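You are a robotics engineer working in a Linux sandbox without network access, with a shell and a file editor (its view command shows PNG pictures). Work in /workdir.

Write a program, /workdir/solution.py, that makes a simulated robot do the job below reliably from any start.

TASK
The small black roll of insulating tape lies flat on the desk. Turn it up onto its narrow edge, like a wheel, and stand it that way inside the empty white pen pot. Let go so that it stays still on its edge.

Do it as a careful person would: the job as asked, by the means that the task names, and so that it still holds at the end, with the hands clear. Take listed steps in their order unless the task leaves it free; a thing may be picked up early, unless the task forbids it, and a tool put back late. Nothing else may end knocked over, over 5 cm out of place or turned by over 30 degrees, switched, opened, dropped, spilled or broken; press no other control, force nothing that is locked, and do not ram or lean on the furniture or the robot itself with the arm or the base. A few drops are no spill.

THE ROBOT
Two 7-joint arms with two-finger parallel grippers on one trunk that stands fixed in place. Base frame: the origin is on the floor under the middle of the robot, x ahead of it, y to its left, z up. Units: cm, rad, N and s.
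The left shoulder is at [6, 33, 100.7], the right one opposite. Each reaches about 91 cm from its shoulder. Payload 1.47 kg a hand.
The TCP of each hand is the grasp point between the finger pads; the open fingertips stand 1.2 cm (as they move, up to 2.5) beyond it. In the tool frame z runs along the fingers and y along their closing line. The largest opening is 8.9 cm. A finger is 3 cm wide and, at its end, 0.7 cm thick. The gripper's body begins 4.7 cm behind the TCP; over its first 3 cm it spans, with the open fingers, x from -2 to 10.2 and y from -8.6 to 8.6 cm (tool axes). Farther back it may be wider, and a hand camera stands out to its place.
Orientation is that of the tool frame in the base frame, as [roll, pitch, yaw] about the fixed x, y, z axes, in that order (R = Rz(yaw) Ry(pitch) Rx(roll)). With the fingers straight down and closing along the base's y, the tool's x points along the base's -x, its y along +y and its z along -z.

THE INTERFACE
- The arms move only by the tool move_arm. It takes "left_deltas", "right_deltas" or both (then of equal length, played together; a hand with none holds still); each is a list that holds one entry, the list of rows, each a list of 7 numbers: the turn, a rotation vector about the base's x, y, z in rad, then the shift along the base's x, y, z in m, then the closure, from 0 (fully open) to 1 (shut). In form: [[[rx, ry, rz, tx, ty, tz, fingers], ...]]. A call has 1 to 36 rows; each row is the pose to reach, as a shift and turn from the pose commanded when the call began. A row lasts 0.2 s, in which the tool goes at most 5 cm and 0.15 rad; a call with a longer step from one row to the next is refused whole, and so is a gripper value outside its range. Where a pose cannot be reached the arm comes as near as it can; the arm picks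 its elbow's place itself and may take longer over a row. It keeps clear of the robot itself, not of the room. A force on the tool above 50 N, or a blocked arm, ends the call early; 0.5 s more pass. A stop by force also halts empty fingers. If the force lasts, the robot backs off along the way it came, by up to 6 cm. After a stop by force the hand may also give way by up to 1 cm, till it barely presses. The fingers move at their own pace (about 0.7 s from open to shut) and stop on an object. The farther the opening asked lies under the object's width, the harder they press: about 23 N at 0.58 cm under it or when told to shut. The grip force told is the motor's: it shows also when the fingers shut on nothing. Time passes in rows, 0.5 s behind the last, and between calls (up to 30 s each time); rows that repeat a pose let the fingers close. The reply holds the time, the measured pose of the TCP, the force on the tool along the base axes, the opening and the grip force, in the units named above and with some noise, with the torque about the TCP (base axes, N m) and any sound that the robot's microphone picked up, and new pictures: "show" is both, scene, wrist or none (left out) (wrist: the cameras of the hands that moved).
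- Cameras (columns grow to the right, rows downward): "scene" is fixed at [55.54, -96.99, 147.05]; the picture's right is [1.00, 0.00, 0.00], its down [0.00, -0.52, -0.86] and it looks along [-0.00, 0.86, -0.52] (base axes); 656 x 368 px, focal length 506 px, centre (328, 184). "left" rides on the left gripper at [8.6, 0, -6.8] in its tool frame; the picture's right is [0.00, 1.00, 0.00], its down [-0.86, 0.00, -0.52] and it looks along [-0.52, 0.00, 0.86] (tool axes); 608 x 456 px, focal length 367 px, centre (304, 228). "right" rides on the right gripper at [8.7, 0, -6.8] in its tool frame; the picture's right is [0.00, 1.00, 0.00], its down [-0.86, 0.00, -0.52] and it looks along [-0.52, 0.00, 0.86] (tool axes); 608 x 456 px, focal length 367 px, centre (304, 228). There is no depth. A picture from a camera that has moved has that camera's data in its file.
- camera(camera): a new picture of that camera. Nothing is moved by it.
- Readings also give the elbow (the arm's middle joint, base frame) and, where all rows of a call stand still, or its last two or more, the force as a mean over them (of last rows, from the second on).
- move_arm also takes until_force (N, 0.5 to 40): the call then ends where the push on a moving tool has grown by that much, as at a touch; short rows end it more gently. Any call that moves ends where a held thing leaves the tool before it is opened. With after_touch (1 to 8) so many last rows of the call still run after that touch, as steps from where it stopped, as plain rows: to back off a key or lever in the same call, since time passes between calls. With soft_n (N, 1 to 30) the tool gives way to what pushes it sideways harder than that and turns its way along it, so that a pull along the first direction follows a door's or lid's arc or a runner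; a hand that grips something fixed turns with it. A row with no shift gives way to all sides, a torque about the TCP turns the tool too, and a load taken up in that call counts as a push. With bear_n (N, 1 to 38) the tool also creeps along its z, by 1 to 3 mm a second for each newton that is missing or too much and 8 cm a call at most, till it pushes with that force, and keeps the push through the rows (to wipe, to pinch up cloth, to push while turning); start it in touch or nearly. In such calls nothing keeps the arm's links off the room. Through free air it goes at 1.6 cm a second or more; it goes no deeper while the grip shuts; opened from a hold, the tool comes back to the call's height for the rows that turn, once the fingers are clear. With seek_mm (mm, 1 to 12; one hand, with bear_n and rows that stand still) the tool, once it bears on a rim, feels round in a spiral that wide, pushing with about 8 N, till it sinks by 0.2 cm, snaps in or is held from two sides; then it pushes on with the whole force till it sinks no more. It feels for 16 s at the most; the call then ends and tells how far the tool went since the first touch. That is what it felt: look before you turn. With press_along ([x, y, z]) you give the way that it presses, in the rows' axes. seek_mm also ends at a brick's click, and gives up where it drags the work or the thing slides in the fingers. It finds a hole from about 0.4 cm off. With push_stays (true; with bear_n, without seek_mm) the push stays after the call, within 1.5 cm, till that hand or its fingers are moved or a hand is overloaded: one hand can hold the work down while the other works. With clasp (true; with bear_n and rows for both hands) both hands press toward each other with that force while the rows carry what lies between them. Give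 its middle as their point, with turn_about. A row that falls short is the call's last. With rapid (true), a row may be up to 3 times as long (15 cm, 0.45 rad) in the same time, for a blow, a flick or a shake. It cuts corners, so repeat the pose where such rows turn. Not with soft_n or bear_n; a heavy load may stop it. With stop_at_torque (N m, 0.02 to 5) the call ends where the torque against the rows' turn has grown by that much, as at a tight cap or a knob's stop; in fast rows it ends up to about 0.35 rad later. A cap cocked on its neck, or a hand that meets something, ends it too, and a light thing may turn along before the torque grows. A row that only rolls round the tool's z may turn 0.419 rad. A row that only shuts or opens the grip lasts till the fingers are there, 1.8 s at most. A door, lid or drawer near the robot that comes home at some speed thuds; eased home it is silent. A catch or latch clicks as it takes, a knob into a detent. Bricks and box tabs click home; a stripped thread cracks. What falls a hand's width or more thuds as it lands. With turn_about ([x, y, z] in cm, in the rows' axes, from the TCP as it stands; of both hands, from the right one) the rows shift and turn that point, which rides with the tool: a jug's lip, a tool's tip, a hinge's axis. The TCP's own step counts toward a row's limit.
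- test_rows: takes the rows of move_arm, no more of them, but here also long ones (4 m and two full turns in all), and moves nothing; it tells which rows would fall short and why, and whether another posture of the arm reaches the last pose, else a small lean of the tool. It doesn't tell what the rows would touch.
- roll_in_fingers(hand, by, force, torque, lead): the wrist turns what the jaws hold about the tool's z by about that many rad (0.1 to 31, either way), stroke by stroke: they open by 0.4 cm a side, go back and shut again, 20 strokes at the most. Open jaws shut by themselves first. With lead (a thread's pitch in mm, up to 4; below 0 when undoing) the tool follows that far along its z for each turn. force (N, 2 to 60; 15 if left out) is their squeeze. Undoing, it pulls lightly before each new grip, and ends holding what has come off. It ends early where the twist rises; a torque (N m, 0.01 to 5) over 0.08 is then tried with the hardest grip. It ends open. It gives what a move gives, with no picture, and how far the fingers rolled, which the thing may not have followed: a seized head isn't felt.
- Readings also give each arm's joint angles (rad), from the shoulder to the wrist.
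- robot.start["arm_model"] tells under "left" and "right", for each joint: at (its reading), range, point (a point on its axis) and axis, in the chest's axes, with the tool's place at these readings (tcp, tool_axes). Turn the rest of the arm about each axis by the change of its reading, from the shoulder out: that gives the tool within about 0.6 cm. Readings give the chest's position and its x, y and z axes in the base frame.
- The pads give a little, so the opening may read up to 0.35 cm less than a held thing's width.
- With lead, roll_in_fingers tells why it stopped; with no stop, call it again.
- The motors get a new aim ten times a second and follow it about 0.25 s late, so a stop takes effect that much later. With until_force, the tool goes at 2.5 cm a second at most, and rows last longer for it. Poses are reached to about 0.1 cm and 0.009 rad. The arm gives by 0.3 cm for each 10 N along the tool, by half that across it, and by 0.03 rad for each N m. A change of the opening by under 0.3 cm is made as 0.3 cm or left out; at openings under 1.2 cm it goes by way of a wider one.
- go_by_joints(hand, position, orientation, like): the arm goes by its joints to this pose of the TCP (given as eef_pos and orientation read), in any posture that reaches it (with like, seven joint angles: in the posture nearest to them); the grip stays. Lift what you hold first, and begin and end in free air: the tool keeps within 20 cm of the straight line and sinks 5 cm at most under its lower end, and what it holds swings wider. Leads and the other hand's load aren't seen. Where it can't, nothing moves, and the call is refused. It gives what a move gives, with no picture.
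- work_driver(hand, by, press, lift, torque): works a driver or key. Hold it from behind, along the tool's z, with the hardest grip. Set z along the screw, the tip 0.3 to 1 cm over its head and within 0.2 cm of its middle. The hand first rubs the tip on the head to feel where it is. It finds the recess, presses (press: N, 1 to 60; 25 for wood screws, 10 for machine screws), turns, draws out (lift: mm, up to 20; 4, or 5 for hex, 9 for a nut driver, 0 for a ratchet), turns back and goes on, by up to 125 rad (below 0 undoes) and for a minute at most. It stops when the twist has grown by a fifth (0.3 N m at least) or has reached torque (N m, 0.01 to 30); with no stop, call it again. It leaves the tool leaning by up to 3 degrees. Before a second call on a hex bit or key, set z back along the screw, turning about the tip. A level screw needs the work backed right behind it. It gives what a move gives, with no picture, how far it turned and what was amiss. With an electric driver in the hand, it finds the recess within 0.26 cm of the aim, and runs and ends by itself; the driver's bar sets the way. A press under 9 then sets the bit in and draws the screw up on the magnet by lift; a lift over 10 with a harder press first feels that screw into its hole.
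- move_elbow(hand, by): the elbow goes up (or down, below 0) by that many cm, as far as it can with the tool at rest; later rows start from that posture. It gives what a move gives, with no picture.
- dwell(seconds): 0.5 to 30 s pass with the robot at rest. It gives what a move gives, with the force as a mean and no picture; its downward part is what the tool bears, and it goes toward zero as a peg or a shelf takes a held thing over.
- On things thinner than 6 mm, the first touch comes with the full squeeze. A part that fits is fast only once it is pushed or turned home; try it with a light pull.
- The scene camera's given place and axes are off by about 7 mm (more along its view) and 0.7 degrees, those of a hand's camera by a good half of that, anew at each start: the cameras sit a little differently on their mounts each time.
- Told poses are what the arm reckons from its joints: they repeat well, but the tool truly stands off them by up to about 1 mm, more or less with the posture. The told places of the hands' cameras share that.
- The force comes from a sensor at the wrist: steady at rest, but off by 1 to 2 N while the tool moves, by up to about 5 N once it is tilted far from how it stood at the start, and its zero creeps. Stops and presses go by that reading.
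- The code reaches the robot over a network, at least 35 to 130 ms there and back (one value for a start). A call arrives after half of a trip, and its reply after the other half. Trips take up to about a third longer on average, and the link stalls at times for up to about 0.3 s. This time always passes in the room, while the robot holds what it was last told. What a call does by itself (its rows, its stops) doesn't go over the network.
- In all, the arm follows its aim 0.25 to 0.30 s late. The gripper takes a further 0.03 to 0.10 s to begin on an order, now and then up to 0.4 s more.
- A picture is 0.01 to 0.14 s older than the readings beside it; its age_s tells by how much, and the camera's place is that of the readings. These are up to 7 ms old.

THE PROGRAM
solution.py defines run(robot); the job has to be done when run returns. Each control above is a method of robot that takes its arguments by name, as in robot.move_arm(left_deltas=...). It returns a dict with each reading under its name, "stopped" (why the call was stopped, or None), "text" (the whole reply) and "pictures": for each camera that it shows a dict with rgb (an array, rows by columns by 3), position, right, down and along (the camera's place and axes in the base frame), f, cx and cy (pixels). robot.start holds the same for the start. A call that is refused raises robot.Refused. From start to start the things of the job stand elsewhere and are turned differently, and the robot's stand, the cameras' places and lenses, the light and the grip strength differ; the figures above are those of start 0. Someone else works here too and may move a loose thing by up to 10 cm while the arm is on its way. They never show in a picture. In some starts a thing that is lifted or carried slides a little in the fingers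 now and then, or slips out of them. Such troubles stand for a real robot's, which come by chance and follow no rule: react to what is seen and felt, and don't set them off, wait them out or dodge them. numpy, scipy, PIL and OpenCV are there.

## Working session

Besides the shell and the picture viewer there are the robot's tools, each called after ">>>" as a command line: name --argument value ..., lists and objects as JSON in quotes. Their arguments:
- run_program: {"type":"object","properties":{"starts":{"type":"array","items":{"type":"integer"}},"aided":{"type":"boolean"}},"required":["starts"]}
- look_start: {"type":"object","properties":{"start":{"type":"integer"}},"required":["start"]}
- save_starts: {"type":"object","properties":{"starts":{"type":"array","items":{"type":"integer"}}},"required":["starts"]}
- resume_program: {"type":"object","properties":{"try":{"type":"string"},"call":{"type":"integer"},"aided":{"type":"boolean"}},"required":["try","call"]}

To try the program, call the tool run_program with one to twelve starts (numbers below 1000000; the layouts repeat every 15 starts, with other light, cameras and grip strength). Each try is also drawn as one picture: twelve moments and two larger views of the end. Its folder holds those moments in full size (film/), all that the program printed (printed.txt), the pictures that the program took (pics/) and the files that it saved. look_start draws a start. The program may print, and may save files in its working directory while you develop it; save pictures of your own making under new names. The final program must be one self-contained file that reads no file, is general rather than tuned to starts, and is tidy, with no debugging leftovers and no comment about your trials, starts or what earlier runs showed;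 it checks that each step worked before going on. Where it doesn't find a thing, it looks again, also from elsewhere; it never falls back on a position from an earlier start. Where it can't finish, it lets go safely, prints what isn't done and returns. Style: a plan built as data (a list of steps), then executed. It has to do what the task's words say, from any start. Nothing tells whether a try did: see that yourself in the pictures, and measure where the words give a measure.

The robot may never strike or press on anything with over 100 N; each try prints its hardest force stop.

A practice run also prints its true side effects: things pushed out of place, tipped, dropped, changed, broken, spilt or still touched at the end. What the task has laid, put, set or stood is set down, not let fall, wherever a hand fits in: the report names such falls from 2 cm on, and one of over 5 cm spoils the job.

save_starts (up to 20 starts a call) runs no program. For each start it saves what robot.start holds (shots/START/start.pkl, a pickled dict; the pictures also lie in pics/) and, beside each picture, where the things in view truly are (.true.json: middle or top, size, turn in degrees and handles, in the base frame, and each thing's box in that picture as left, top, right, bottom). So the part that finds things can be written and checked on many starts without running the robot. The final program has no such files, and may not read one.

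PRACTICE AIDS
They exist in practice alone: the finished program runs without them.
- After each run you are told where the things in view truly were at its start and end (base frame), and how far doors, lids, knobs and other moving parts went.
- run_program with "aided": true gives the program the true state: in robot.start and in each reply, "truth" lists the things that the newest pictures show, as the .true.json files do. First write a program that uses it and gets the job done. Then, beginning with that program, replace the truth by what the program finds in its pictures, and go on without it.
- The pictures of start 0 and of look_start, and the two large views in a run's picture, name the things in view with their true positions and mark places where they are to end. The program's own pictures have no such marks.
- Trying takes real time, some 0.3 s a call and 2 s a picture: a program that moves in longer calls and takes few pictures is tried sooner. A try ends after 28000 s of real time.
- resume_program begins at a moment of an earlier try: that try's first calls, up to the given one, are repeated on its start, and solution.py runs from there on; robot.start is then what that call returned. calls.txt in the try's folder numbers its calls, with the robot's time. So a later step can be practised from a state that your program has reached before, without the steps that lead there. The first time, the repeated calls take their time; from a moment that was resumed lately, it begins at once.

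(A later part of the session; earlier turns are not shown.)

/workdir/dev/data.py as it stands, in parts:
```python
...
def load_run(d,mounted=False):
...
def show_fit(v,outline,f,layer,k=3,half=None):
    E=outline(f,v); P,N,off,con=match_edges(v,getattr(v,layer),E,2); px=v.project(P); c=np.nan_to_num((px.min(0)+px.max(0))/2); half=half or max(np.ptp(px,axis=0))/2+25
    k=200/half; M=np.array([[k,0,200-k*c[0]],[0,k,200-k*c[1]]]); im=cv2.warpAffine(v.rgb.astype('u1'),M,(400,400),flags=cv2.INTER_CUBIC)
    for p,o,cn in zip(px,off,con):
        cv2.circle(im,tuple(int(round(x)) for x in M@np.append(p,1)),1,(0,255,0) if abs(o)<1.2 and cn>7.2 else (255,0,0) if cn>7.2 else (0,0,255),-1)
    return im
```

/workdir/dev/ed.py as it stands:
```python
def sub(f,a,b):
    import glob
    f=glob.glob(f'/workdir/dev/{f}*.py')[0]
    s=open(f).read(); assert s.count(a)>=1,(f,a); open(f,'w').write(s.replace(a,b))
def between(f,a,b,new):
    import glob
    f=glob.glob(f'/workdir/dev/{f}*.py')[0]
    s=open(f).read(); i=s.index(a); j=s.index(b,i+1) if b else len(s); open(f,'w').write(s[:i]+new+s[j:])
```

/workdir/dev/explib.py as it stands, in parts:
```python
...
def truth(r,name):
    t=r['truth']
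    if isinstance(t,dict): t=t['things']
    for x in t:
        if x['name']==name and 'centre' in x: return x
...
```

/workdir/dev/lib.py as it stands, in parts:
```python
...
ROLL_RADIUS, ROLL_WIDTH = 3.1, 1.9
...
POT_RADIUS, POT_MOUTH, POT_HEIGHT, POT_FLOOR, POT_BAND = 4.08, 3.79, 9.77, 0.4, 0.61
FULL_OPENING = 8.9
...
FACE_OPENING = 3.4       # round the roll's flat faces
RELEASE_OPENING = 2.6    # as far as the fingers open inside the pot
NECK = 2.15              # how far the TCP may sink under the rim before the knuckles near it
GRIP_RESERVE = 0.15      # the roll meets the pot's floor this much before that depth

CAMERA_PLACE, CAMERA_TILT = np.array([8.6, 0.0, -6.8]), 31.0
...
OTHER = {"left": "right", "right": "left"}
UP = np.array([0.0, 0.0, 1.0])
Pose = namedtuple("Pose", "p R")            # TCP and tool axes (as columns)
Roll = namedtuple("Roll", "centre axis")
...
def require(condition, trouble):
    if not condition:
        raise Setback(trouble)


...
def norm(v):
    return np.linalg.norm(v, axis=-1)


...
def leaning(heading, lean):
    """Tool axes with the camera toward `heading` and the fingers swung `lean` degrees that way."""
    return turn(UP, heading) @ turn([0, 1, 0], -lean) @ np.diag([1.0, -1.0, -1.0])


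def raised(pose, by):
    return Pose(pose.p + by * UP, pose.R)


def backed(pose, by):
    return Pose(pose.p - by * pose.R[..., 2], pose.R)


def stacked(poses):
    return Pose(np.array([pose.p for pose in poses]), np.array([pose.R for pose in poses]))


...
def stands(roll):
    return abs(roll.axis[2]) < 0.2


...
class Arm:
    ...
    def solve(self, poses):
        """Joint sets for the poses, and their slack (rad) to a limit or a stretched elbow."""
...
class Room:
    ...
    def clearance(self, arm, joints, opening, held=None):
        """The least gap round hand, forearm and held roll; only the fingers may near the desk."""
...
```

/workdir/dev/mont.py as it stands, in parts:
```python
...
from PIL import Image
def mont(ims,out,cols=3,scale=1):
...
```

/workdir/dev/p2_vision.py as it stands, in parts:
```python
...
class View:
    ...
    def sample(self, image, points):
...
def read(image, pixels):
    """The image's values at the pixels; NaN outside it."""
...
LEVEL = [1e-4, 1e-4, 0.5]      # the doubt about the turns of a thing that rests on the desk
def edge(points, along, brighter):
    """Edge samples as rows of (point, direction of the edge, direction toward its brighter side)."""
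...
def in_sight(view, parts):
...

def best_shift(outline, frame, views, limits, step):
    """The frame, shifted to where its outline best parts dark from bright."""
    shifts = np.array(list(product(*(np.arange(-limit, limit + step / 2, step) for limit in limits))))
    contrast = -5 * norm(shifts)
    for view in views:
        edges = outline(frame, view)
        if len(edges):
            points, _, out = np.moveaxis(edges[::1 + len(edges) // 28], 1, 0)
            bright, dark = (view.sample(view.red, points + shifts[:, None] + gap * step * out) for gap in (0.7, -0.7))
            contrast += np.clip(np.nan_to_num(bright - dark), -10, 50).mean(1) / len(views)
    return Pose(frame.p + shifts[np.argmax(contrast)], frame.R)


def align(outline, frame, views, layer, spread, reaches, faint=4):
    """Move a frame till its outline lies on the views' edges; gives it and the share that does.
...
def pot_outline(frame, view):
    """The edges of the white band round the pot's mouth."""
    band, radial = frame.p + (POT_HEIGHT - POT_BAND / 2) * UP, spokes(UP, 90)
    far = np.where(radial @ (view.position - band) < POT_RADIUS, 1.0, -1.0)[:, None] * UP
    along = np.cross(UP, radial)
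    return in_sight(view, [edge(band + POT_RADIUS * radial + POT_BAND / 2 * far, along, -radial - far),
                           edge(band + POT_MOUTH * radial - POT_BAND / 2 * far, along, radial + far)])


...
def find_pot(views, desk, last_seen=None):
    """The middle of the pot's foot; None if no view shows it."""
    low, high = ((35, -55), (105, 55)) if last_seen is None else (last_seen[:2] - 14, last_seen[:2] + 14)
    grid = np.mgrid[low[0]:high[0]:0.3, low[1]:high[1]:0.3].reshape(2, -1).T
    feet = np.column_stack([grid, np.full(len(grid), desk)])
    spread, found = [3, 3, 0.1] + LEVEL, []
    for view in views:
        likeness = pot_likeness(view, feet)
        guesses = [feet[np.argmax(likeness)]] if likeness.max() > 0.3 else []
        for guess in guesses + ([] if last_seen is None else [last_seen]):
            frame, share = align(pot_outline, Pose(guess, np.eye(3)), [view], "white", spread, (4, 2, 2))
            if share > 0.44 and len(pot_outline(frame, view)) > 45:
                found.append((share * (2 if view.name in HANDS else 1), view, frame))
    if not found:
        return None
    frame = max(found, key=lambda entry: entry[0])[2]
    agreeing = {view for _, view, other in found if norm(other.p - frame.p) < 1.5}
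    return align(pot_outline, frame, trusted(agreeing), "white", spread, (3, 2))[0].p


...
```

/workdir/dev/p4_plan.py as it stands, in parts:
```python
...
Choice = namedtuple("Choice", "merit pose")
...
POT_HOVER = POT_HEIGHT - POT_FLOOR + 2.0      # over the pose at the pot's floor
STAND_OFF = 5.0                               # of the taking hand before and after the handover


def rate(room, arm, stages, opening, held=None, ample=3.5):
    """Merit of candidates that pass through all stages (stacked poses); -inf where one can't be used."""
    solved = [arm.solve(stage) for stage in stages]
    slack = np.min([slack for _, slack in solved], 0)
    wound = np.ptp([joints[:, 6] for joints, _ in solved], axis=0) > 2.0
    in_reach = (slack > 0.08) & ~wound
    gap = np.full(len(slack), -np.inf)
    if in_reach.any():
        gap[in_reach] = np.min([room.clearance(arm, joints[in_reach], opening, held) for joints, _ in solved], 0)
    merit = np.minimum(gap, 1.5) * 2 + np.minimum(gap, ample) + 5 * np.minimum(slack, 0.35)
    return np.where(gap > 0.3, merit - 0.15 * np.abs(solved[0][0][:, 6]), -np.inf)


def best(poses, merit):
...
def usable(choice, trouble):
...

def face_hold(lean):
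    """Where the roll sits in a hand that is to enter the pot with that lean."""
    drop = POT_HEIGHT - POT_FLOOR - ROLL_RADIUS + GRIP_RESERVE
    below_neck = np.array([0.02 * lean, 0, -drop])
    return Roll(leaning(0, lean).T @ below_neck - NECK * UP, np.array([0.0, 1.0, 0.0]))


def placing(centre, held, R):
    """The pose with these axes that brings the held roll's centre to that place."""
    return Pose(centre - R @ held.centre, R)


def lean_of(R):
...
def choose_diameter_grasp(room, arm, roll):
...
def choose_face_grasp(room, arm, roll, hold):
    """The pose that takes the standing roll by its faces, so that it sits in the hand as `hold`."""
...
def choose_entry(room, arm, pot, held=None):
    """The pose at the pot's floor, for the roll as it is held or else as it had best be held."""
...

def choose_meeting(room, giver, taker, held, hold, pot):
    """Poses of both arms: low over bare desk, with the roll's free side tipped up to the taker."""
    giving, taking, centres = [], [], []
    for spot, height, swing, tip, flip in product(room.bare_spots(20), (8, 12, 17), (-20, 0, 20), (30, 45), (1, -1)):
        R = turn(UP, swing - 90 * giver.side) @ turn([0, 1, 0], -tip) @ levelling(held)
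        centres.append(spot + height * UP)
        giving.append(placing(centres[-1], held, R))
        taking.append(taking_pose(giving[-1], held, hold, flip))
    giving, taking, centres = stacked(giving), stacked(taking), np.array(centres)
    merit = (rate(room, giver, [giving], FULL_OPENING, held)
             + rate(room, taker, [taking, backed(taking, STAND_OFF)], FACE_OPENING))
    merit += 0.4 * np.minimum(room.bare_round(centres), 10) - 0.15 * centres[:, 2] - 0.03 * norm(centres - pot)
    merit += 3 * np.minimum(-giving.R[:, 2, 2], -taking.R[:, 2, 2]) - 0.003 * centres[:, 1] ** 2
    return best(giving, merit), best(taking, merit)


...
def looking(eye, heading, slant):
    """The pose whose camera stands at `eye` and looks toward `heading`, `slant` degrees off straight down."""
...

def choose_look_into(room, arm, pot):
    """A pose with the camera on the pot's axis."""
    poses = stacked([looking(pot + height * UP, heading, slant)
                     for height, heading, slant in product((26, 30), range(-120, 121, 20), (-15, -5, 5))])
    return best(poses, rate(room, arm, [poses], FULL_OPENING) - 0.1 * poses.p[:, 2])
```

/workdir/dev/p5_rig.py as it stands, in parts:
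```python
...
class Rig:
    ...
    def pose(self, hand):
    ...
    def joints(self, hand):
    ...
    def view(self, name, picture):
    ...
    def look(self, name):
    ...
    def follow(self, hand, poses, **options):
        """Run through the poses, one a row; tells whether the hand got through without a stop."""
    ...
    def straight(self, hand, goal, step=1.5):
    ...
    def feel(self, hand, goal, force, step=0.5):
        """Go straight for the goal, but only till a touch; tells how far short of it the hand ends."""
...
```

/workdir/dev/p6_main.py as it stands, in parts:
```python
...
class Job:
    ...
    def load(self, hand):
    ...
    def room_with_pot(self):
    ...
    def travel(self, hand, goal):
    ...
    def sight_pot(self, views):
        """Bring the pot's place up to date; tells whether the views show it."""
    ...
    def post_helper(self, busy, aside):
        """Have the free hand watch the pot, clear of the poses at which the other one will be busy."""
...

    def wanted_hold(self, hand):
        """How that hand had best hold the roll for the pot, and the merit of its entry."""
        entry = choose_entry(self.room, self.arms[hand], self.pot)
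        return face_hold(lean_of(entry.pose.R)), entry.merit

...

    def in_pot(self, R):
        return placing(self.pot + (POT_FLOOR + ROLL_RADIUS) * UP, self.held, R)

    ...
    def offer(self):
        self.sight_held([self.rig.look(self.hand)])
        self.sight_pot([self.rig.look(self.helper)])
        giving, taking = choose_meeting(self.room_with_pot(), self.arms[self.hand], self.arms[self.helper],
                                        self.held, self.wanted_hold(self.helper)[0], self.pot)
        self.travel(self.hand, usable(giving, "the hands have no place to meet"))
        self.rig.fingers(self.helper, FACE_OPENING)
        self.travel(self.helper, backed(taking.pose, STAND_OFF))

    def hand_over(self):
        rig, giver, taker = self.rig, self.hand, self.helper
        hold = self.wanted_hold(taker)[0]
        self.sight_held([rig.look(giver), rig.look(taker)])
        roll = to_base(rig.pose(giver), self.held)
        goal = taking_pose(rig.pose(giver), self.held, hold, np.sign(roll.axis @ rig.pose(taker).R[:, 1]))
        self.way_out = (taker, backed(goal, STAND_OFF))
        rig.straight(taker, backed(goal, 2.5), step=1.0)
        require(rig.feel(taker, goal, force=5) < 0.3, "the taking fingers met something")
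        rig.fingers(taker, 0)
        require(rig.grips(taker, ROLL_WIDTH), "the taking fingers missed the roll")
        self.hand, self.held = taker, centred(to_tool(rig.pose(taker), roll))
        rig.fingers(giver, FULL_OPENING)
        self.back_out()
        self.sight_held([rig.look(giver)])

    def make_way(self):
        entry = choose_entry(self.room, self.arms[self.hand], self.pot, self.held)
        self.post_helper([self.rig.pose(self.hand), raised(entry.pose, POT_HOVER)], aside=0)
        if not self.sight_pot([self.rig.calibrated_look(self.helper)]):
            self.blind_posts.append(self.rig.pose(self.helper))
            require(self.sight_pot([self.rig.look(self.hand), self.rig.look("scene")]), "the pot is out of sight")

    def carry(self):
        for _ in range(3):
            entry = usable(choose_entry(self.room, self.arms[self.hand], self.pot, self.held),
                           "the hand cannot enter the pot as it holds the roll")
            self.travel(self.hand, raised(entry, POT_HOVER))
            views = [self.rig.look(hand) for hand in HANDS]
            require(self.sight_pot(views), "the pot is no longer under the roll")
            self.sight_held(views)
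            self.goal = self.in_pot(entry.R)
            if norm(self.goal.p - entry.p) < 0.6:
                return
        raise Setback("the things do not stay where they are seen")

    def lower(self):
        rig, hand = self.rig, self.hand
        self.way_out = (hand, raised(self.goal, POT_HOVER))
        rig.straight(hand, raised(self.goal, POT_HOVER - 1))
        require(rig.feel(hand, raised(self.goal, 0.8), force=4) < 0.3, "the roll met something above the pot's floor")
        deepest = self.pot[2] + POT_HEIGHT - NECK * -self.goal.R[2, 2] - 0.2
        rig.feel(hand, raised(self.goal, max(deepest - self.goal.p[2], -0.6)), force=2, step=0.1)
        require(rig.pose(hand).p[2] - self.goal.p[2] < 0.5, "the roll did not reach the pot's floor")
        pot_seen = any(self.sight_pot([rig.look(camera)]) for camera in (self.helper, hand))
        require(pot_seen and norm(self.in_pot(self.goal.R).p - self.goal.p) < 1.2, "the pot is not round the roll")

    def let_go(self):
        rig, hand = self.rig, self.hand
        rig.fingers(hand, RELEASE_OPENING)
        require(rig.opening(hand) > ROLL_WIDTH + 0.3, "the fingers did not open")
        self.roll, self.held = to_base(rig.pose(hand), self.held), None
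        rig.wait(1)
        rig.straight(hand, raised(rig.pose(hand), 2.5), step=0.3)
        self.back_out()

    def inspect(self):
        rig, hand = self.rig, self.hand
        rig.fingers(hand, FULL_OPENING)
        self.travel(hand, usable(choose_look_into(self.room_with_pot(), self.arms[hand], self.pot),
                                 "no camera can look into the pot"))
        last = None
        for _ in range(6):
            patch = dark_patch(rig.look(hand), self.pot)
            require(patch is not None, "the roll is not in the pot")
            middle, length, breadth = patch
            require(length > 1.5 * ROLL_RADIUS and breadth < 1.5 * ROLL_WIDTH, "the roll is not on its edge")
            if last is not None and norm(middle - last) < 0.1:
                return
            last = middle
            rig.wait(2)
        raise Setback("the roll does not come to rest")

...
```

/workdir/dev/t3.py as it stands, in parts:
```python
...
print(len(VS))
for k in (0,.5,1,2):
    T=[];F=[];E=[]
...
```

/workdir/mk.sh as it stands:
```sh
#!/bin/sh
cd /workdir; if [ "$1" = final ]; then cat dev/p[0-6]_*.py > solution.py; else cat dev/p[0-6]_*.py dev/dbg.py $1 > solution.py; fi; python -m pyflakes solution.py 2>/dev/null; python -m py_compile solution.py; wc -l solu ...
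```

```bash
cd /workdir; sed -n '/STEP make way/,$p' runs/009_start7/moves.txt | cut -c1-215 | grep -v "find_way\|find_mount"; grep -h "dark_patch\|let_go" runs/009_start[458]/moves.txt | cut -c1-200
```

```text
STEP make way and look at the pot right
  * choose_entry 5.4 [ 76.97 -11.17  83.88] head 150 lean -24 cpu 0.1
  * choose_watch_post 10.3 [65.27  8.8  96.17] head -60 lean 65 cpu 0.1
    make_way l t 78.5 [65.28  8.88 96.2 ] err [0.01 0.08 0.03] 0.002 w 8.88 F [1.2, -0.5, -1.1] q [-0.1, 0.3, 0.4, 2.0, 1.6, 0.6, -2.2] el 127 [64.3 -4.3 85.6] 29 
  * find_pot [15] [ 76.77 -10.86  76.12] ERR [0.07 0.04 0.12] cpu 0.0
STEP bring the roll upright over the pot right
  * choose_entry 5.1 [ 77.12 -11.13  84.12] head 150 lean -24 cpu 0.1
    carry r t 83.7 [ 66.57  -8.47 100.12] err [0.   0.03 0.05] 0.008 w 1.87 F [0.0, 0.0, -0.6] q [-0.3, 0.4, 0.5, 1.7, 1.1, 0.9, 1.9] el 125 [65.9 -5.7 96.6] 61 
    carry r t 87.1 [68.69 -9.09 99.13] err [-0.04 -0.05 -0.  ] 0.004 w 1.87 F [-0.1, 0.1, -0.5] q [-0.2, 0.6, 0.5, 1.5, 0.6, 1.0, 1.2] el 123 [69.7 -7.7 95. ] 106 
    carry r t 90.3 [70.88 -9.6  98.14] err [-0.01 -0.02 -0.05] 0.004 w 1.87 F [-0.1, -0.2, -0.6] q [-0.1, 0.7, 0.5, 1.2, 0.2, 1.1, 0.4] el 120 [73.2 -7.9 94.7] 122 
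    carry r t 93.5 [ 72.92 -10.02  97.32] err [-0.    0.07  0.01] 0.008 w 1.87 F [-0.3, 0.1, -0.3] q [-0.0, 0.8, 0.6, 1.0, -0.2, 1.2, -0.4] el 117 [74.8 -7.4 94.2] 100 
    carry r t 96.8 [ 74.96 -10.68  96.41] err [ 0.   -0.09 -0.02] 0.009 w 1.87 F [-0.4, 0.2, -0.1] q [0.1, 0.9, 0.5, 0.9, -0.5, 1.3, -1.2] el 115 [75.5 -8.3 92.7] 80 
    carry r t 100.0 [ 77.15 -11.03  95.57] err [0.03 0.1  0.08] 0.008 w 1.87 F [-0.6, -0.2, -0.5] q [0.2, 0.9, 0.5, 0.9, -0.8, 1.2, -2.0] el 115 [ 76.7 -10.7  91.2] 91 
  * find_pot [16, 17] [ 76.74 -10.81  76.16] ERR [0.04 0.09 0.16] cpu 0.1
  * find_held [16, 17] [2.22 0.06 3.93]->[ 2.1  -0.01  3.99] [-0.  1.  0.]->[0. 1. 0.] cpu 0.0
  * held ERR(tool) [-0.11  0.01  0.19] tilt 89.9 91
STEP lower the roll to the pot's floor right
    lower r t 101.7 [ 77.02 -11.02  94.55] err [ 0.02 -0.07  0.02] 0.003 w 1.87 F [0.2, -0.5, -0.5] q [0.1, 0.9, 0.5, 0.9, -0.8, 1.2, -2.0] el 115 [ 76.6 -10.8  90.1] 90 
    lower r t 107.0 [ 76.97 -10.96  84.92] err [-0.03 -0.01 -0.04] 0.002 w 1.87 F [-0.5, -0.2, -0.1] q [0.1, 1.0, 0.5, 1.1, -0.9, 1.0, -1.8] el 113 [ 76.6 -10.7  80.5] 91 
    lower r t 110.6 [ 77.02 -10.97  83.88] err [ 0.02 -0.02  0.11] 0.004 w 1.87 F [-0.4, -0.6, 1.6] q [0.1, 1.0, 0.5, 1.1, -0.9, 1.0, -1.8] el 113 [ 76.6 -10.7  79.5] 90 
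  * find_pot ('None', [[18]]) cpu 0.0
  * find_pot ('None', [[19]]) cpu 0.0
FAIL Setback('the pot is not round the roll')
    lower r t 116.6 [ 76.99 -10.9   95.42] err [-0.01  0.05 -0.11] 0.002 w 1.87 F [-0.4, 0.0, -0.7] q [0.2, 0.9, 0.5, 0.9, -0.8, 1.2, -2.0] el 115 [ 76.6 -10.6  91. ] 90 
STEP make way and look at the pot right
  * choose_entry 5.0 [ 77.   -10.95  84.16] head 150 lean -24 cpu 0.1
  * choose_watch_post 10.2 [65.31  8.75 96.18] head -60 lean 65 cpu 0.1
    make_way l t 118.3 [65.33  8.7  96.2 ] err [ 0.02 -0.05  0.02] 0.008 w 8.88 F [1.6, -0.7, -1.1] q [-0.1, 0.3, 0.4, 2.0, 1.6, 0.6, -2.2] el 127 [ 76.6 -10.7  91. ] 90 
  * find_pot [20] [ 76.71 -10.77  76.16] ERR [0.01 0.13 0.16] cpu 0.0
STEP bring the roll upright over the pot right
  * choose_entry 5.1 [ 76.97 -10.91  84.16] head 150 lean -24 cpu 0.1
    carry r t 120.4 [ 76.96 -10.87  95.52] err [-0.01  0.04 -0.01] 0.005 w 1.87 F [-0.6, 0.1, -0.3] q [0.2, 0.9, 0.5, 0.9, -0.8, 1.2, -2.0] el 115 [ 76.6 -10.6  91.1] 91 
  * find_pot [21, 22] [ 76.78 -10.95  75.98] ERR [ 0.08 -0.05 -0.02] cpu 0.1
  * find_held [21, 22] [ 2.1  -0.01  3.99]->[ 2.12 -0.01  3.98] [0. 1. 0.]->[0. 1. 0.] cpu 0.0
  * held ERR(tool) [-0.09 -0.09  0.12] tilt 89.7 91
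STEP lower the roll to the pot's floor right
    lower r t 122.2 [ 77.08 -11.15  94.36] err [ 0.02 -0.05  0.02] 0.005 w 1.87 F [-0.6, 0.0, -0.2] q [0.1, 0.9, 0.5, 0.9, -0.8, 1.2, -2.0] el 115 [ 76.7 -10.9  90. ] 91 
    lower r t 127.4 [ 77.07 -11.11  84.71] err [ 0.01 -0.01 -0.06] 0.004 w 1.87 F [-0.7, -0.1, -0.3] q [0.1, 1.0, 0.5, 1.1, -0.9, 1.0, -1.8] el 113 [ 76.7 -10.8  80.3] 90 
    lower r t 130.8 [ 77.03 -11.08  83.89] err [-0.03  0.02  0.31] 0.006 w 1.87 F [-0.6, 0.1, 0.6] q [0.1, 1.0, 0.5, 1.1, -0.9, 1.0, -1.8] el 113 [ 76.7 -10.8  79.5] 90 ["stopped in row 14 (right hand): the force on
  * find_pot ('None', [[23]]) cpu 0.0
  * find_pot [24] [ 76.64 -10.95  75.92] ERR [-0.06 -0.05 -0.08] cpu 0.1
STEP let go right
    let_go r t 132.6 [ 77.07 -11.11  84.01] err [ 0.04 -0.03  0.12] 0.009 w 2.64 F [0.5, -0.9, 2.6] q [0.1, 1.0, 0.5, 1.1, -0.9, 1.0, -1.8] el 113 [ 76.3 -10.6  79.4] 90 
    let_go r t 137.2 [ 77.06 -11.1   86.41] err [ 0.   0.  -0.1] 0.001 w 2.64 F [-0.5, -0.1, -0.4] q [0.1, 1.0, 0.5, 1.1, -0.8, 1.0, -1.9] el 114 [ 76.2 -10.5  79.5] 90 
    let_go r t 140.2 [ 77.04 -11.05  95.26] err [-0.02  0.05 -0.08] 0.008 w 2.64 F [-0.3, 0.0, 0.0] q [0.2, 0.9, 0.5, 0.9, -0.8, 1.2, -2.0] el 115 [ 76.2 -10.5  79.5] 90 
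STEP see that the roll stands still on its edge right
    inspect r t 142.1 [ 77.01 -11.07  95.29] err [-0.03 -0.02  0.03] 0.0 w 8.88 F [-0.4, -0.1, -0.2] q [0.2, 0.9, 0.5, 0.9, -0.8, 1.2, -2.0] el 115 [ 76.2 -10.5  79.5] 90 
  * choose_look_into -1.1 [72.18 -9.33 92.04] head -20 lean 26 cpu 0.0
    inspect r t 145.0 [ 75.82 -10.62  94.46] err [ 0.07 -0.01  0.02] 0.007 w 8.88 F [-0.6, 0.0, -0.1] q [0.2, 0.8, 0.4, 1.1, -0.7, 1.1, -1.2] el 117 [ 76.2 -10.5  79.5] 90 
    inspect r t 147.6 [ 74.51 -10.29  93.66] err [-0.05 -0.1   0.02] 0.008 w 8.88 F [-0.6, 0.0, 0.0] q [0.2, 0.7, 0.3, 1.2, -0.6, 1.0, -0.4] el 119 [ 76.2 -10.5  79.5] 90 
    inspect r t 150.3 [73.35 -9.66 92.78] err [-0.02  0.1  -0.06] 0.003 w 8.88 F [-0.4, -0.1, 0.1] q [0.3, 0.7, 0.2, 1.3, -0.6, 0.9, 0.3] el 120 [ 76.2 -10.5  79.5] 90 
    inspect r t 152.9 [72.21 -9.33 92.07] err [ 0.03 -0.    0.03] 0.002 w 8.88 F [-0.8, -0.2, -0.5] q [0.3, 0.6, 0.1, 1.4, -0.5, 0.8, 1.1] el 121 [ 76.2 -10.5  79.5] 90 
  * dark_patch 25 (array([-0.43,  0.37]), 6.04532527923584, 2.169456958770752) cpu 0.0
  * dark_patch 26 (array([-0.44,  0.38]), 6.0281758308410645, 2.160881996154785) cpu 0.0
STEP take the hands clear right
    clear_hands l t 157.8 [64.52 11.6  98.12] err [ 0.04  0.02 -0.07] 0.005 w 8.88 F [1.7, -0.7, -1.3] q [-0.1, 0.3, 0.3, 1.9, 1.1, 0.8, -1.5] el 128 [ 76.2 -10.5  79.5] 90 
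    clear_hands l t 159.9 [ 63.55  14.47 100.26] err [-0.08  0.02  0.09] 0.004 w 8.88 F [1.2, -0.4, -0.6] q [-0.0, 0.2, 0.2, 1.8, 0.7, 0.9, -0.9] el 128 [ 76.2 -10.5  79.5] 90 
    clear_hands l t 162.1 [ 62.79  17.49 102.25] err [ 0.06 -0.04 -0.05] 0.004 w 8.88 F [1.0, -0.2, -0.4] q [0.1, 0.2, 0.1, 1.8, 0.3, 0.9, -0.3] el 129 [ 76.2 -10.5  79.5] 90 
    clear_hands l t 164.1 [ 61.96  20.06 104.02] err [-0.04  0.06  0.01] 0.005 w 8.88 F [0.3, -0.2, -0.3] q [0.2, 0.1, 0.1, 1.9, -0.1, 0.9, 0.3] el 130 [ 76.2 -10.5  79.5] 90 
    clear_hands r t 166.3 [ 66.4  -22.15  98.89] err [-0.02  0.03  0.06] 0.006 w 8.88 F [-0.7, 0.1, -0.4] q [0.1, 0.2, 0.2, 1.8, -0.3, 0.8, 0.5] el 128 [ 76.2 -10.5  79.5] 90 
    clear_hands r t 168.4 [ 61.99 -32.07 104.  ] err [-0.01 -0.07 -0.01] 0.007 w 8.88 F [-0.3, 0.3, -0.4] q [-0.1, 0.0, 0.1, 1.9, -0.0, 0.8, 0.0] el 130 [ 76.2 -10.5  79.5] 90 
    let_go l t 91.7 [63.6  22.31 83.66] err [0. 0. 0.] 0.0 w 2.55 F [-0.1, -0.2, -0.4] q [0.6, 0.6, -0.5, 1.7, 0.3, 0.9, -0.2] el 122 [63.5 22.3 79.4] 90 
    let_go l t 96.2 [63.61 22.37 86.16] err [0.01 0.06 0.  ] 0.002 w 2.55 F [-0.2, -0.2, -0.4] q [0.6, 0.6, -0.5, 1.7, 0.3, 1.0, -0.2] el 123 [63.5 22.3 79.4] 90 
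    let_go l t 99.3 [63.54 22.35 95.07] err [-0.04 -0.02 -0.03] 0.004 w 2.55 F [0.0, -0.2, -0.3] q [0.6, 0.5, -0.5, 1.6, 0.2, 1.2, -0.1] el 125 [63.5 22.3 79.4] 90 
  * dark_patch 19 (array([-0.24,  0.04]), 6.164961814880371, 2.1371867656707764) cpu 0.0
  * dark_patch 20 (array([-0.23,  0.03]), 6.123861789703369, 2.1371867656707764) cpu 0.0
    let_go l t 79.1 [69.16 14.56 83.83] err [-0.07  0.07  0.02] 0.002 w 2.56 F [0.1, 0.3, -0.4] q [0.4, 0.8, -0.2, 1.3, 0.2, 1.1, 0.7] el 118 [69.7 14.6 79.5] 90 
    let_go l t 83.6 [69.17 14.52 86.34] err [ 0.01 -0.04  0.02] 0.0 w 2.56 F [0.3, 0.2, -0.6] q [0.4, 0.8, -0.2, 1.2, 0.1, 1.1, 0.7] el 118 [69.7 14.6 79.5] 90 
    let_go l t 86.6 [69.21 14.51 95.31] err [-0.01  0.01  0.05] 0.002 w 2.56 F [0.2, 0.0, -0.8] q [0.4, 0.7, -0.2, 1.1, 0.1, 1.4, 0.8] el 119 [69.7 14.6 79.5] 90 
  * dark_patch 17 (array([ 0.3 , -0.14]), 6.083903789520264, 2.1209940910339355) cpu 0.0
  * dark_patch 18 (array([ 0.3 , -0.14]), 6.079625129699707, 2.1180076599121094) cpu 0.0
    let_go l t 91.2 [73.32 18.95 83.55] err [ 0.    0.01 -0.01] 0.008 w 2.56 F [0.4, -0.8, 0.1] q [0.3, 0.8, -0.2, 1.2, 0.1, 1.0, -2.6] el 116 [73.5 19.  79.5] 90 
    let_go l t 95.9 [73.35 18.99 86.01] err [ 0.03  0.04 -0.05] 0.0 w 2.56 F [0.4, -0.9, 0.2] q [0.4, 0.8, -0.2, 1.2, 0.1, 1.1, -2.6] el 117 [73.5 19.  79.5] 90 
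    let_go l t 98.9 [73.34 18.96 94.98] err [-0.01  0.03 -0.02] 0.001 w 2.56 F [0.5, -0.9, 0.1] q [0.3, 0.8, -0.2, 1.0, 0.1, 1.3, -2.6] el 118 [73.5 19.  79.5] 90 
  * dark_patch 23 (array([0.32, 0.28]), 6.2521514892578125, 2.140073299407959) cpu 0.0
  * dark_patch 24 (array([0.31, 0.28]), 6.269607067108154, 2.1470043659210205) cpu 0.0
```

View /workdir/runs/009_start7/film.png

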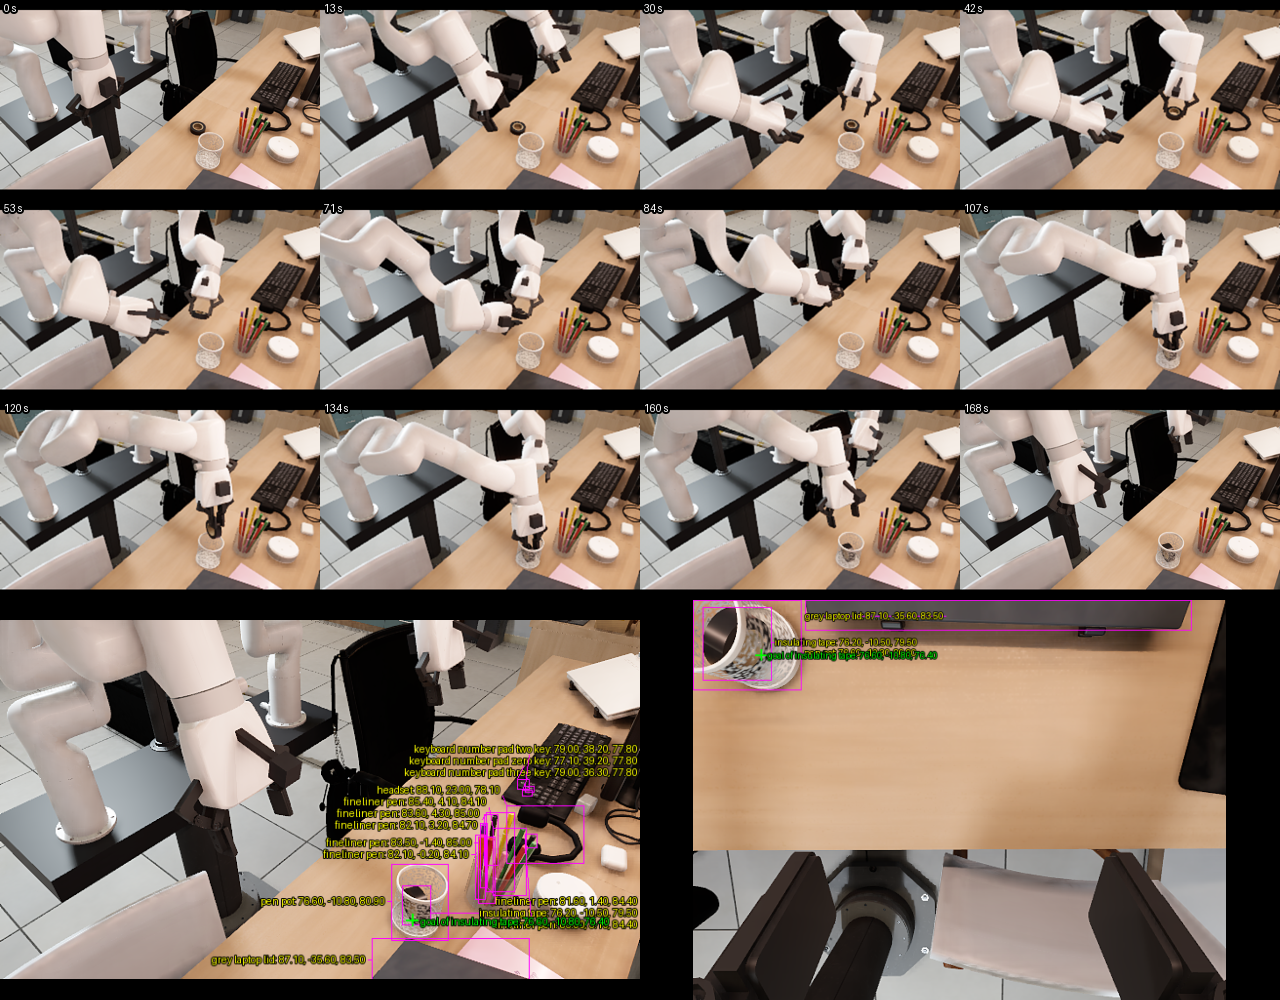

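```bash
cd /workdir/dev; cat > t2.py <<'E'
from data import *
ims=[]
for d,ix in (('7',(16,17,18,19,23,24,25)),('8',(22,))):
    V=load_run('../runs/009_start'+d,True)
    for i in ix:
        v=V[i]; f,sh=align(pot_outline,Pose(v.truth['pot'],np.eye(3)),[v],'white',[3,3,.1]+LEVEL,(4,2,2)); print(i,sh,len(pot_outline(f,v))); ims.append(show_fit(v,pot_outline,f,'white',half=70 if v.name=='left' and d=='7' else 160))
mont(ims,'../v.png',4,.85)
E
python t2.py
```

```text
16 0.6777777777777778 180
17 0.5116279069767442 172
18 0.5454545454545454 34
19 0.6404494382022472 89
23 0.5526315789473685 37
24 0.6777777777777778 90
25 0.9388888888888889 180
22 0.6964285714285714 56
```

View /workdir/v.png

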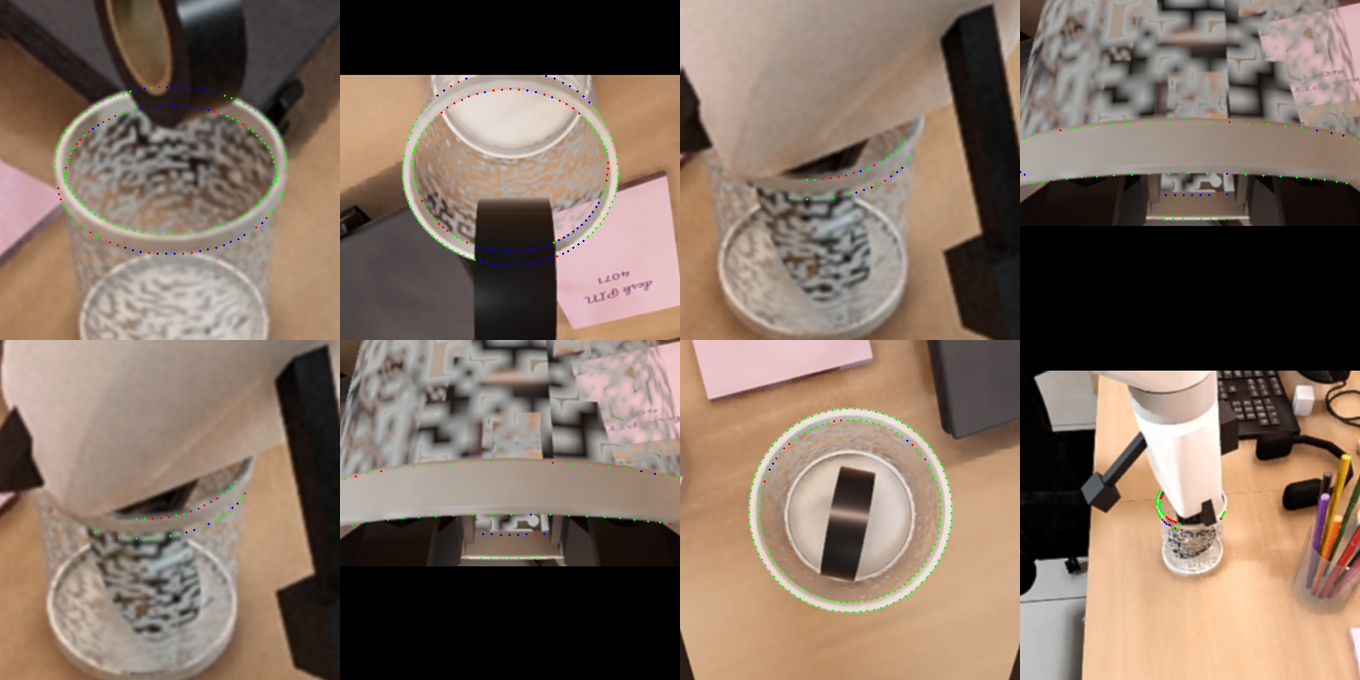

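```bash
cd /workdir/dev; python - <<'E'
from ed import *
sub('p2','''    return in_sight(view, [edge(band + POT_RADIUS * radial + POT_BAND / 2 * far, along, -radial - far),
                           edge(band + POT_MOUTH * radial - POT_BAND / 2 * far, along, radial + far)])
''','''    edges = in_sight(view, [edge(band + POT_RADIUS * radial + POT_BAND / 2 * far, along, -radial - far),
                            edge(band + POT_MOUTH * radial - POT_BAND / 2 * far, along, radial + far)])
    return edges[view.sample(view.white, edges[:, 0] + 0.1 * edges[:, 2]) > 60]
''')
sub('p2','''"""The edges of the white band round the pot's mouth."""''','''"""The edges of the white band round the pot's mouth, where nothing dark hides it."""''')
sub('p2','''[view], "white", spread, (4, 2, 2))''','''[view], "white", spread, (7, 4, 2, 2))''')
between('p4','def rate','def best','''def rate(room, arm, stages, opening, held=None, ample=3.5, wrist=0.0):
    """Merit of candidates that pass through all stages (stacked poses); -inf where one can't be used.

    Gaps count up to `ample`, and the last joint had best stand near `wrist`.
    """
    solved = [arm.solve(stage) for stage in stages]
    slack = np.min([slack for _, slack in solved], 0)
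    wrists = np.array([joints[:, 6] for joints, _ in solved])
    in_reach = (slack > 0.08) & (np.ptp(wrists, axis=0) < 2.0)
    gap = np.full(len(slack), -np.inf)
    if in_reach.any():
        gap[in_reach] = np.min([room.clearance(arm, joints[in_reach], opening, held) for joints, _ in solved], 0)
    merit = np.minimum(gap, 1.5) * 2 + np.minimum(gap, ample) + 5 * np.minimum(slack, 0.35)
    return np.where(gap > 0.3, merit - 0.4 * np.abs(wrists[0] - wrist), -np.inf)


''')
between('p4','def face_hold','def placing','''def deepest_entry(R):
    """How far the TCP may sink under the pot's rim before a knuckle nears it."""
    return -NECK * R[2, 2] - KNUCKLE_WIDTH / 2 * abs(R[2, 0])


def face_hold(lean):
    """Where the roll sits in a hand that is to enter the pot with that lean."""
    R = leaning(0, lean)
    below = POT_HEIGHT - POT_FLOOR - ROLL_RADIUS - deepest_entry(R) + GRIP_RESERVE
    return Roll(R.T @ [0.02 * lean - NECK * R[0, 2], 0, -below], np.array([0.0, 1.0, 0.0]))


''')
sub('p0','''NECK = 2.15              # how far the TCP may sink under the rim before the knuckles near it
GRIP_RESERVE = 0.15      # the roll meets the pot's floor this much before that depth
''','''NECK = 2.2               # behind the TCP, the hand is narrower than the pot's mouth up to here
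KNUCKLE_WIDTH = 1.4
GRIP_RESERVE = 0.25      # the roll is to meet the pot's floor this much before the neck meets its rim
''')
sub('p4','''def choose_meeting(room, giver, taker, held, hold, pot):
    """Poses of both arms: low over bare desk, with the roll's free side tipped up to the taker."""
    giving, taking, centres = [], [], []''','''def choose_meeting(room, giver, taker, held, entry):
    """Poses of both arms: low over bare desk, with the roll's free side tipped up to the taker."""
    hold = face_hold(lean_of(entry.R))
    giving, taking, centres = [], [], []''')
sub('p4','''[taking, backed(taking, STAND_OFF)], FACE_OPENING))''','''[taking, backed(taking, STAND_OFF)], FACE_OPENING, wrist=taker.solve(entry)[0][0, 6]))''')
sub('p4','0.03 * norm(centres - pot)','0.03 * norm(centres - entry.p)')
between('p4','def choose_look_into',None,'''def choose_look_into(room, arm, pot, wrist):
    """A pose with the camera on the pot's axis."""
    poses = stacked([looking(pot + height * UP, heading, slant)
                     for height, heading, slant in product((26, 30), range(-180, 180, 20), (-20, -10, 0))])
    return best(poses, rate(room, arm, [poses], FULL_OPENING, wrist=wrist) - 0.1 * poses.p[:, 2])


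''')
sub('p4','''STAND_OFF = 5.0 ''','''IN_MOUTH = POT_HOVER - ROLL_RADIUS - 2.5      # likewise, with the roll's middle just under the rim
STAND_OFF = 5.0 ''')
between('p6','    def wanted_hold','    def in_pot','''    def best_entry(self, hand):
        return choose_entry(self.room, self.arms[hand], self.pot, self.load(hand))

    def choose_grasp(self, hand):
        """That hand's grasp; its merit includes that of the entry into the pot that would follow."""
        room, arm = self.room_with_pot(), self.arms[hand]
        entry = self.best_entry(hand if stands(self.roll) else OTHER[hand])
        grasp = (choose_face_grasp(room, arm, self.roll, face_hold(lean_of(entry.pose.R))) if stands(self.roll)
                 else choose_diameter_grasp(room, arm, self.roll))
        return Choice(grasp.merit + entry.merit, grasp.pose)

''')
sub('p6','''        giving, taking = choose_meeting(self.room_with_pot(), self.arms[self.hand], self.arms[self.helper],
                                        self.held, self.wanted_hold(self.helper)[0], self.pot)
''','''        entry = usable(self.best_entry(self.helper), "the pot is out of the other hand's reach")
        giving, taking = choose_meeting(self.room_with_pot(), self.arms[self.hand], self.arms[self.helper],
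                                        self.held, entry)
''')
sub('p6',"hold = self.wanted_hold(taker)[0]","hold = face_hold(lean_of(self.best_entry(taker).pose.R))")
sub('p6','''        entry = choose_entry(self.room, self.arms[self.hand], self.pot, self.held)
        self.post_helper([self.rig.pose(self.hand), raised(entry.pose, POT_HOVER)], aside=0)''','''        self.post_helper([self.rig.pose(self.hand), raised(self.best_entry(self.hand).pose, POT_HOVER)], aside=0)''')
sub('p6','''usable(choose_entry(self.room, self.arms[self.hand], self.pot, self.held),
                           "the hand cannot enter''','''usable(self.best_entry(self.hand), "the hand cannot enter''')
between('p6','    def lower','    def let_go','''    def lower(self):
        rig, hand, goal = self.rig, self.hand, self.goal
        self.way_out = (hand, raised(goal, POT_HOVER))
        rig.straight(hand, raised(goal, POT_HOVER - 1))
        require(rig.feel(hand, raised(goal, IN_MOUTH), force=4) < 0.3, "the roll met the pot's rim")
        pot_seen = any(self.sight_pot([rig.look(camera)]) for camera in (self.helper, hand))
        require(pot_seen and norm(self.in_pot(goal.R).p - goal.p) < 0.8, "the pot is not round the roll")
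        require(rig.feel(hand, raised(goal, 0.8), force=4) < 0.3, "the roll met something above the pot's floor")
        deepest = self.pot[2] + POT_HEIGHT - deepest_entry(goal.R) - 0.15
        rig.feel(hand, raised(goal, max(deepest - goal.p[2], -0.6)), force=2, step=0.1)
        require(rig.pose(hand).p[2] - goal.p[2] < 0.5, "the roll did not reach the pot's floor")

''')
sub('p6','''        self.travel(hand, usable(choose_look_into(self.room_with_pot(), self.arms[hand], self.pot),
                                 "no camera can look into the pot"))
''','''        above = choose_look_into(self.room_with_pot(), self.arms[hand], self.pot, rig.joints(hand)[6])
        self.travel(hand, usable(above, "no camera can look into the pot"))
''')
E
sed -i 's/for k in (0,.5,1,2)/for k in (0,)/; s/(4,2,2)/(7,4,2,2)/' t3.py; python t3.py; ../mk.sh
cat > sm.py <<'E'
import sys,glob,re,numpy as np
# brief summary of runs
for d in sorted(glob.glob(f'/workdir/runs/{int(sys.argv[1]):03d}_*'),key=lambda d:int(d.split('start')[1])):
    L=open(d+'/moves.txt').read().split('\n')
    g=lambda k:[l.split(k)[1].split('cpu')[0].strip() for l in L if k in l]
    short=lambda s:re.sub(r'\s+',' ',re.sub(r'(\d\.\d)\d+',r'\1',s))
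    F=[np.abs(eval(re.search(r'F (\[.*?\])',l).group(1))).max() for l in L if ' F [' in l]
    el=[int(re.search(r' el (\d+)',l).group(1)) for l in L if ' el ' in l]
    sp=[float(x.split()[1]) for x in g('find_way')]
    print(d.split('_')[-1],'| meet',short((g('choose_meeting') or [''])[-1]),'| entry',short((g('choose_entry') or [''])[-1]),'| Fmax',max(F or [0]),'el',min(el or [0]),'spare',min(sp or [0]),'| touch',sum('lower' in l and 'as much as was asked' in l for l in L),'| None:',[l.split()[1][5:]+l.split('[[')[1].split(']]')[0] for l in L if "('None'" in l and '[[' in l],'| patch',short((g('dark_patch') or [''])[-1]).split('array(')[-1])
    for l in L:
        if l.startswith('FAIL') or 'leant' in l or 'short' in l: print('      ',l[:250])
E
```

```text
96
0 true [0.5  0.58 0.67 0.77] false [0.14 0.31 0.4  0.58] err [0.09 0.15 0.32]
1367 solution.py
```

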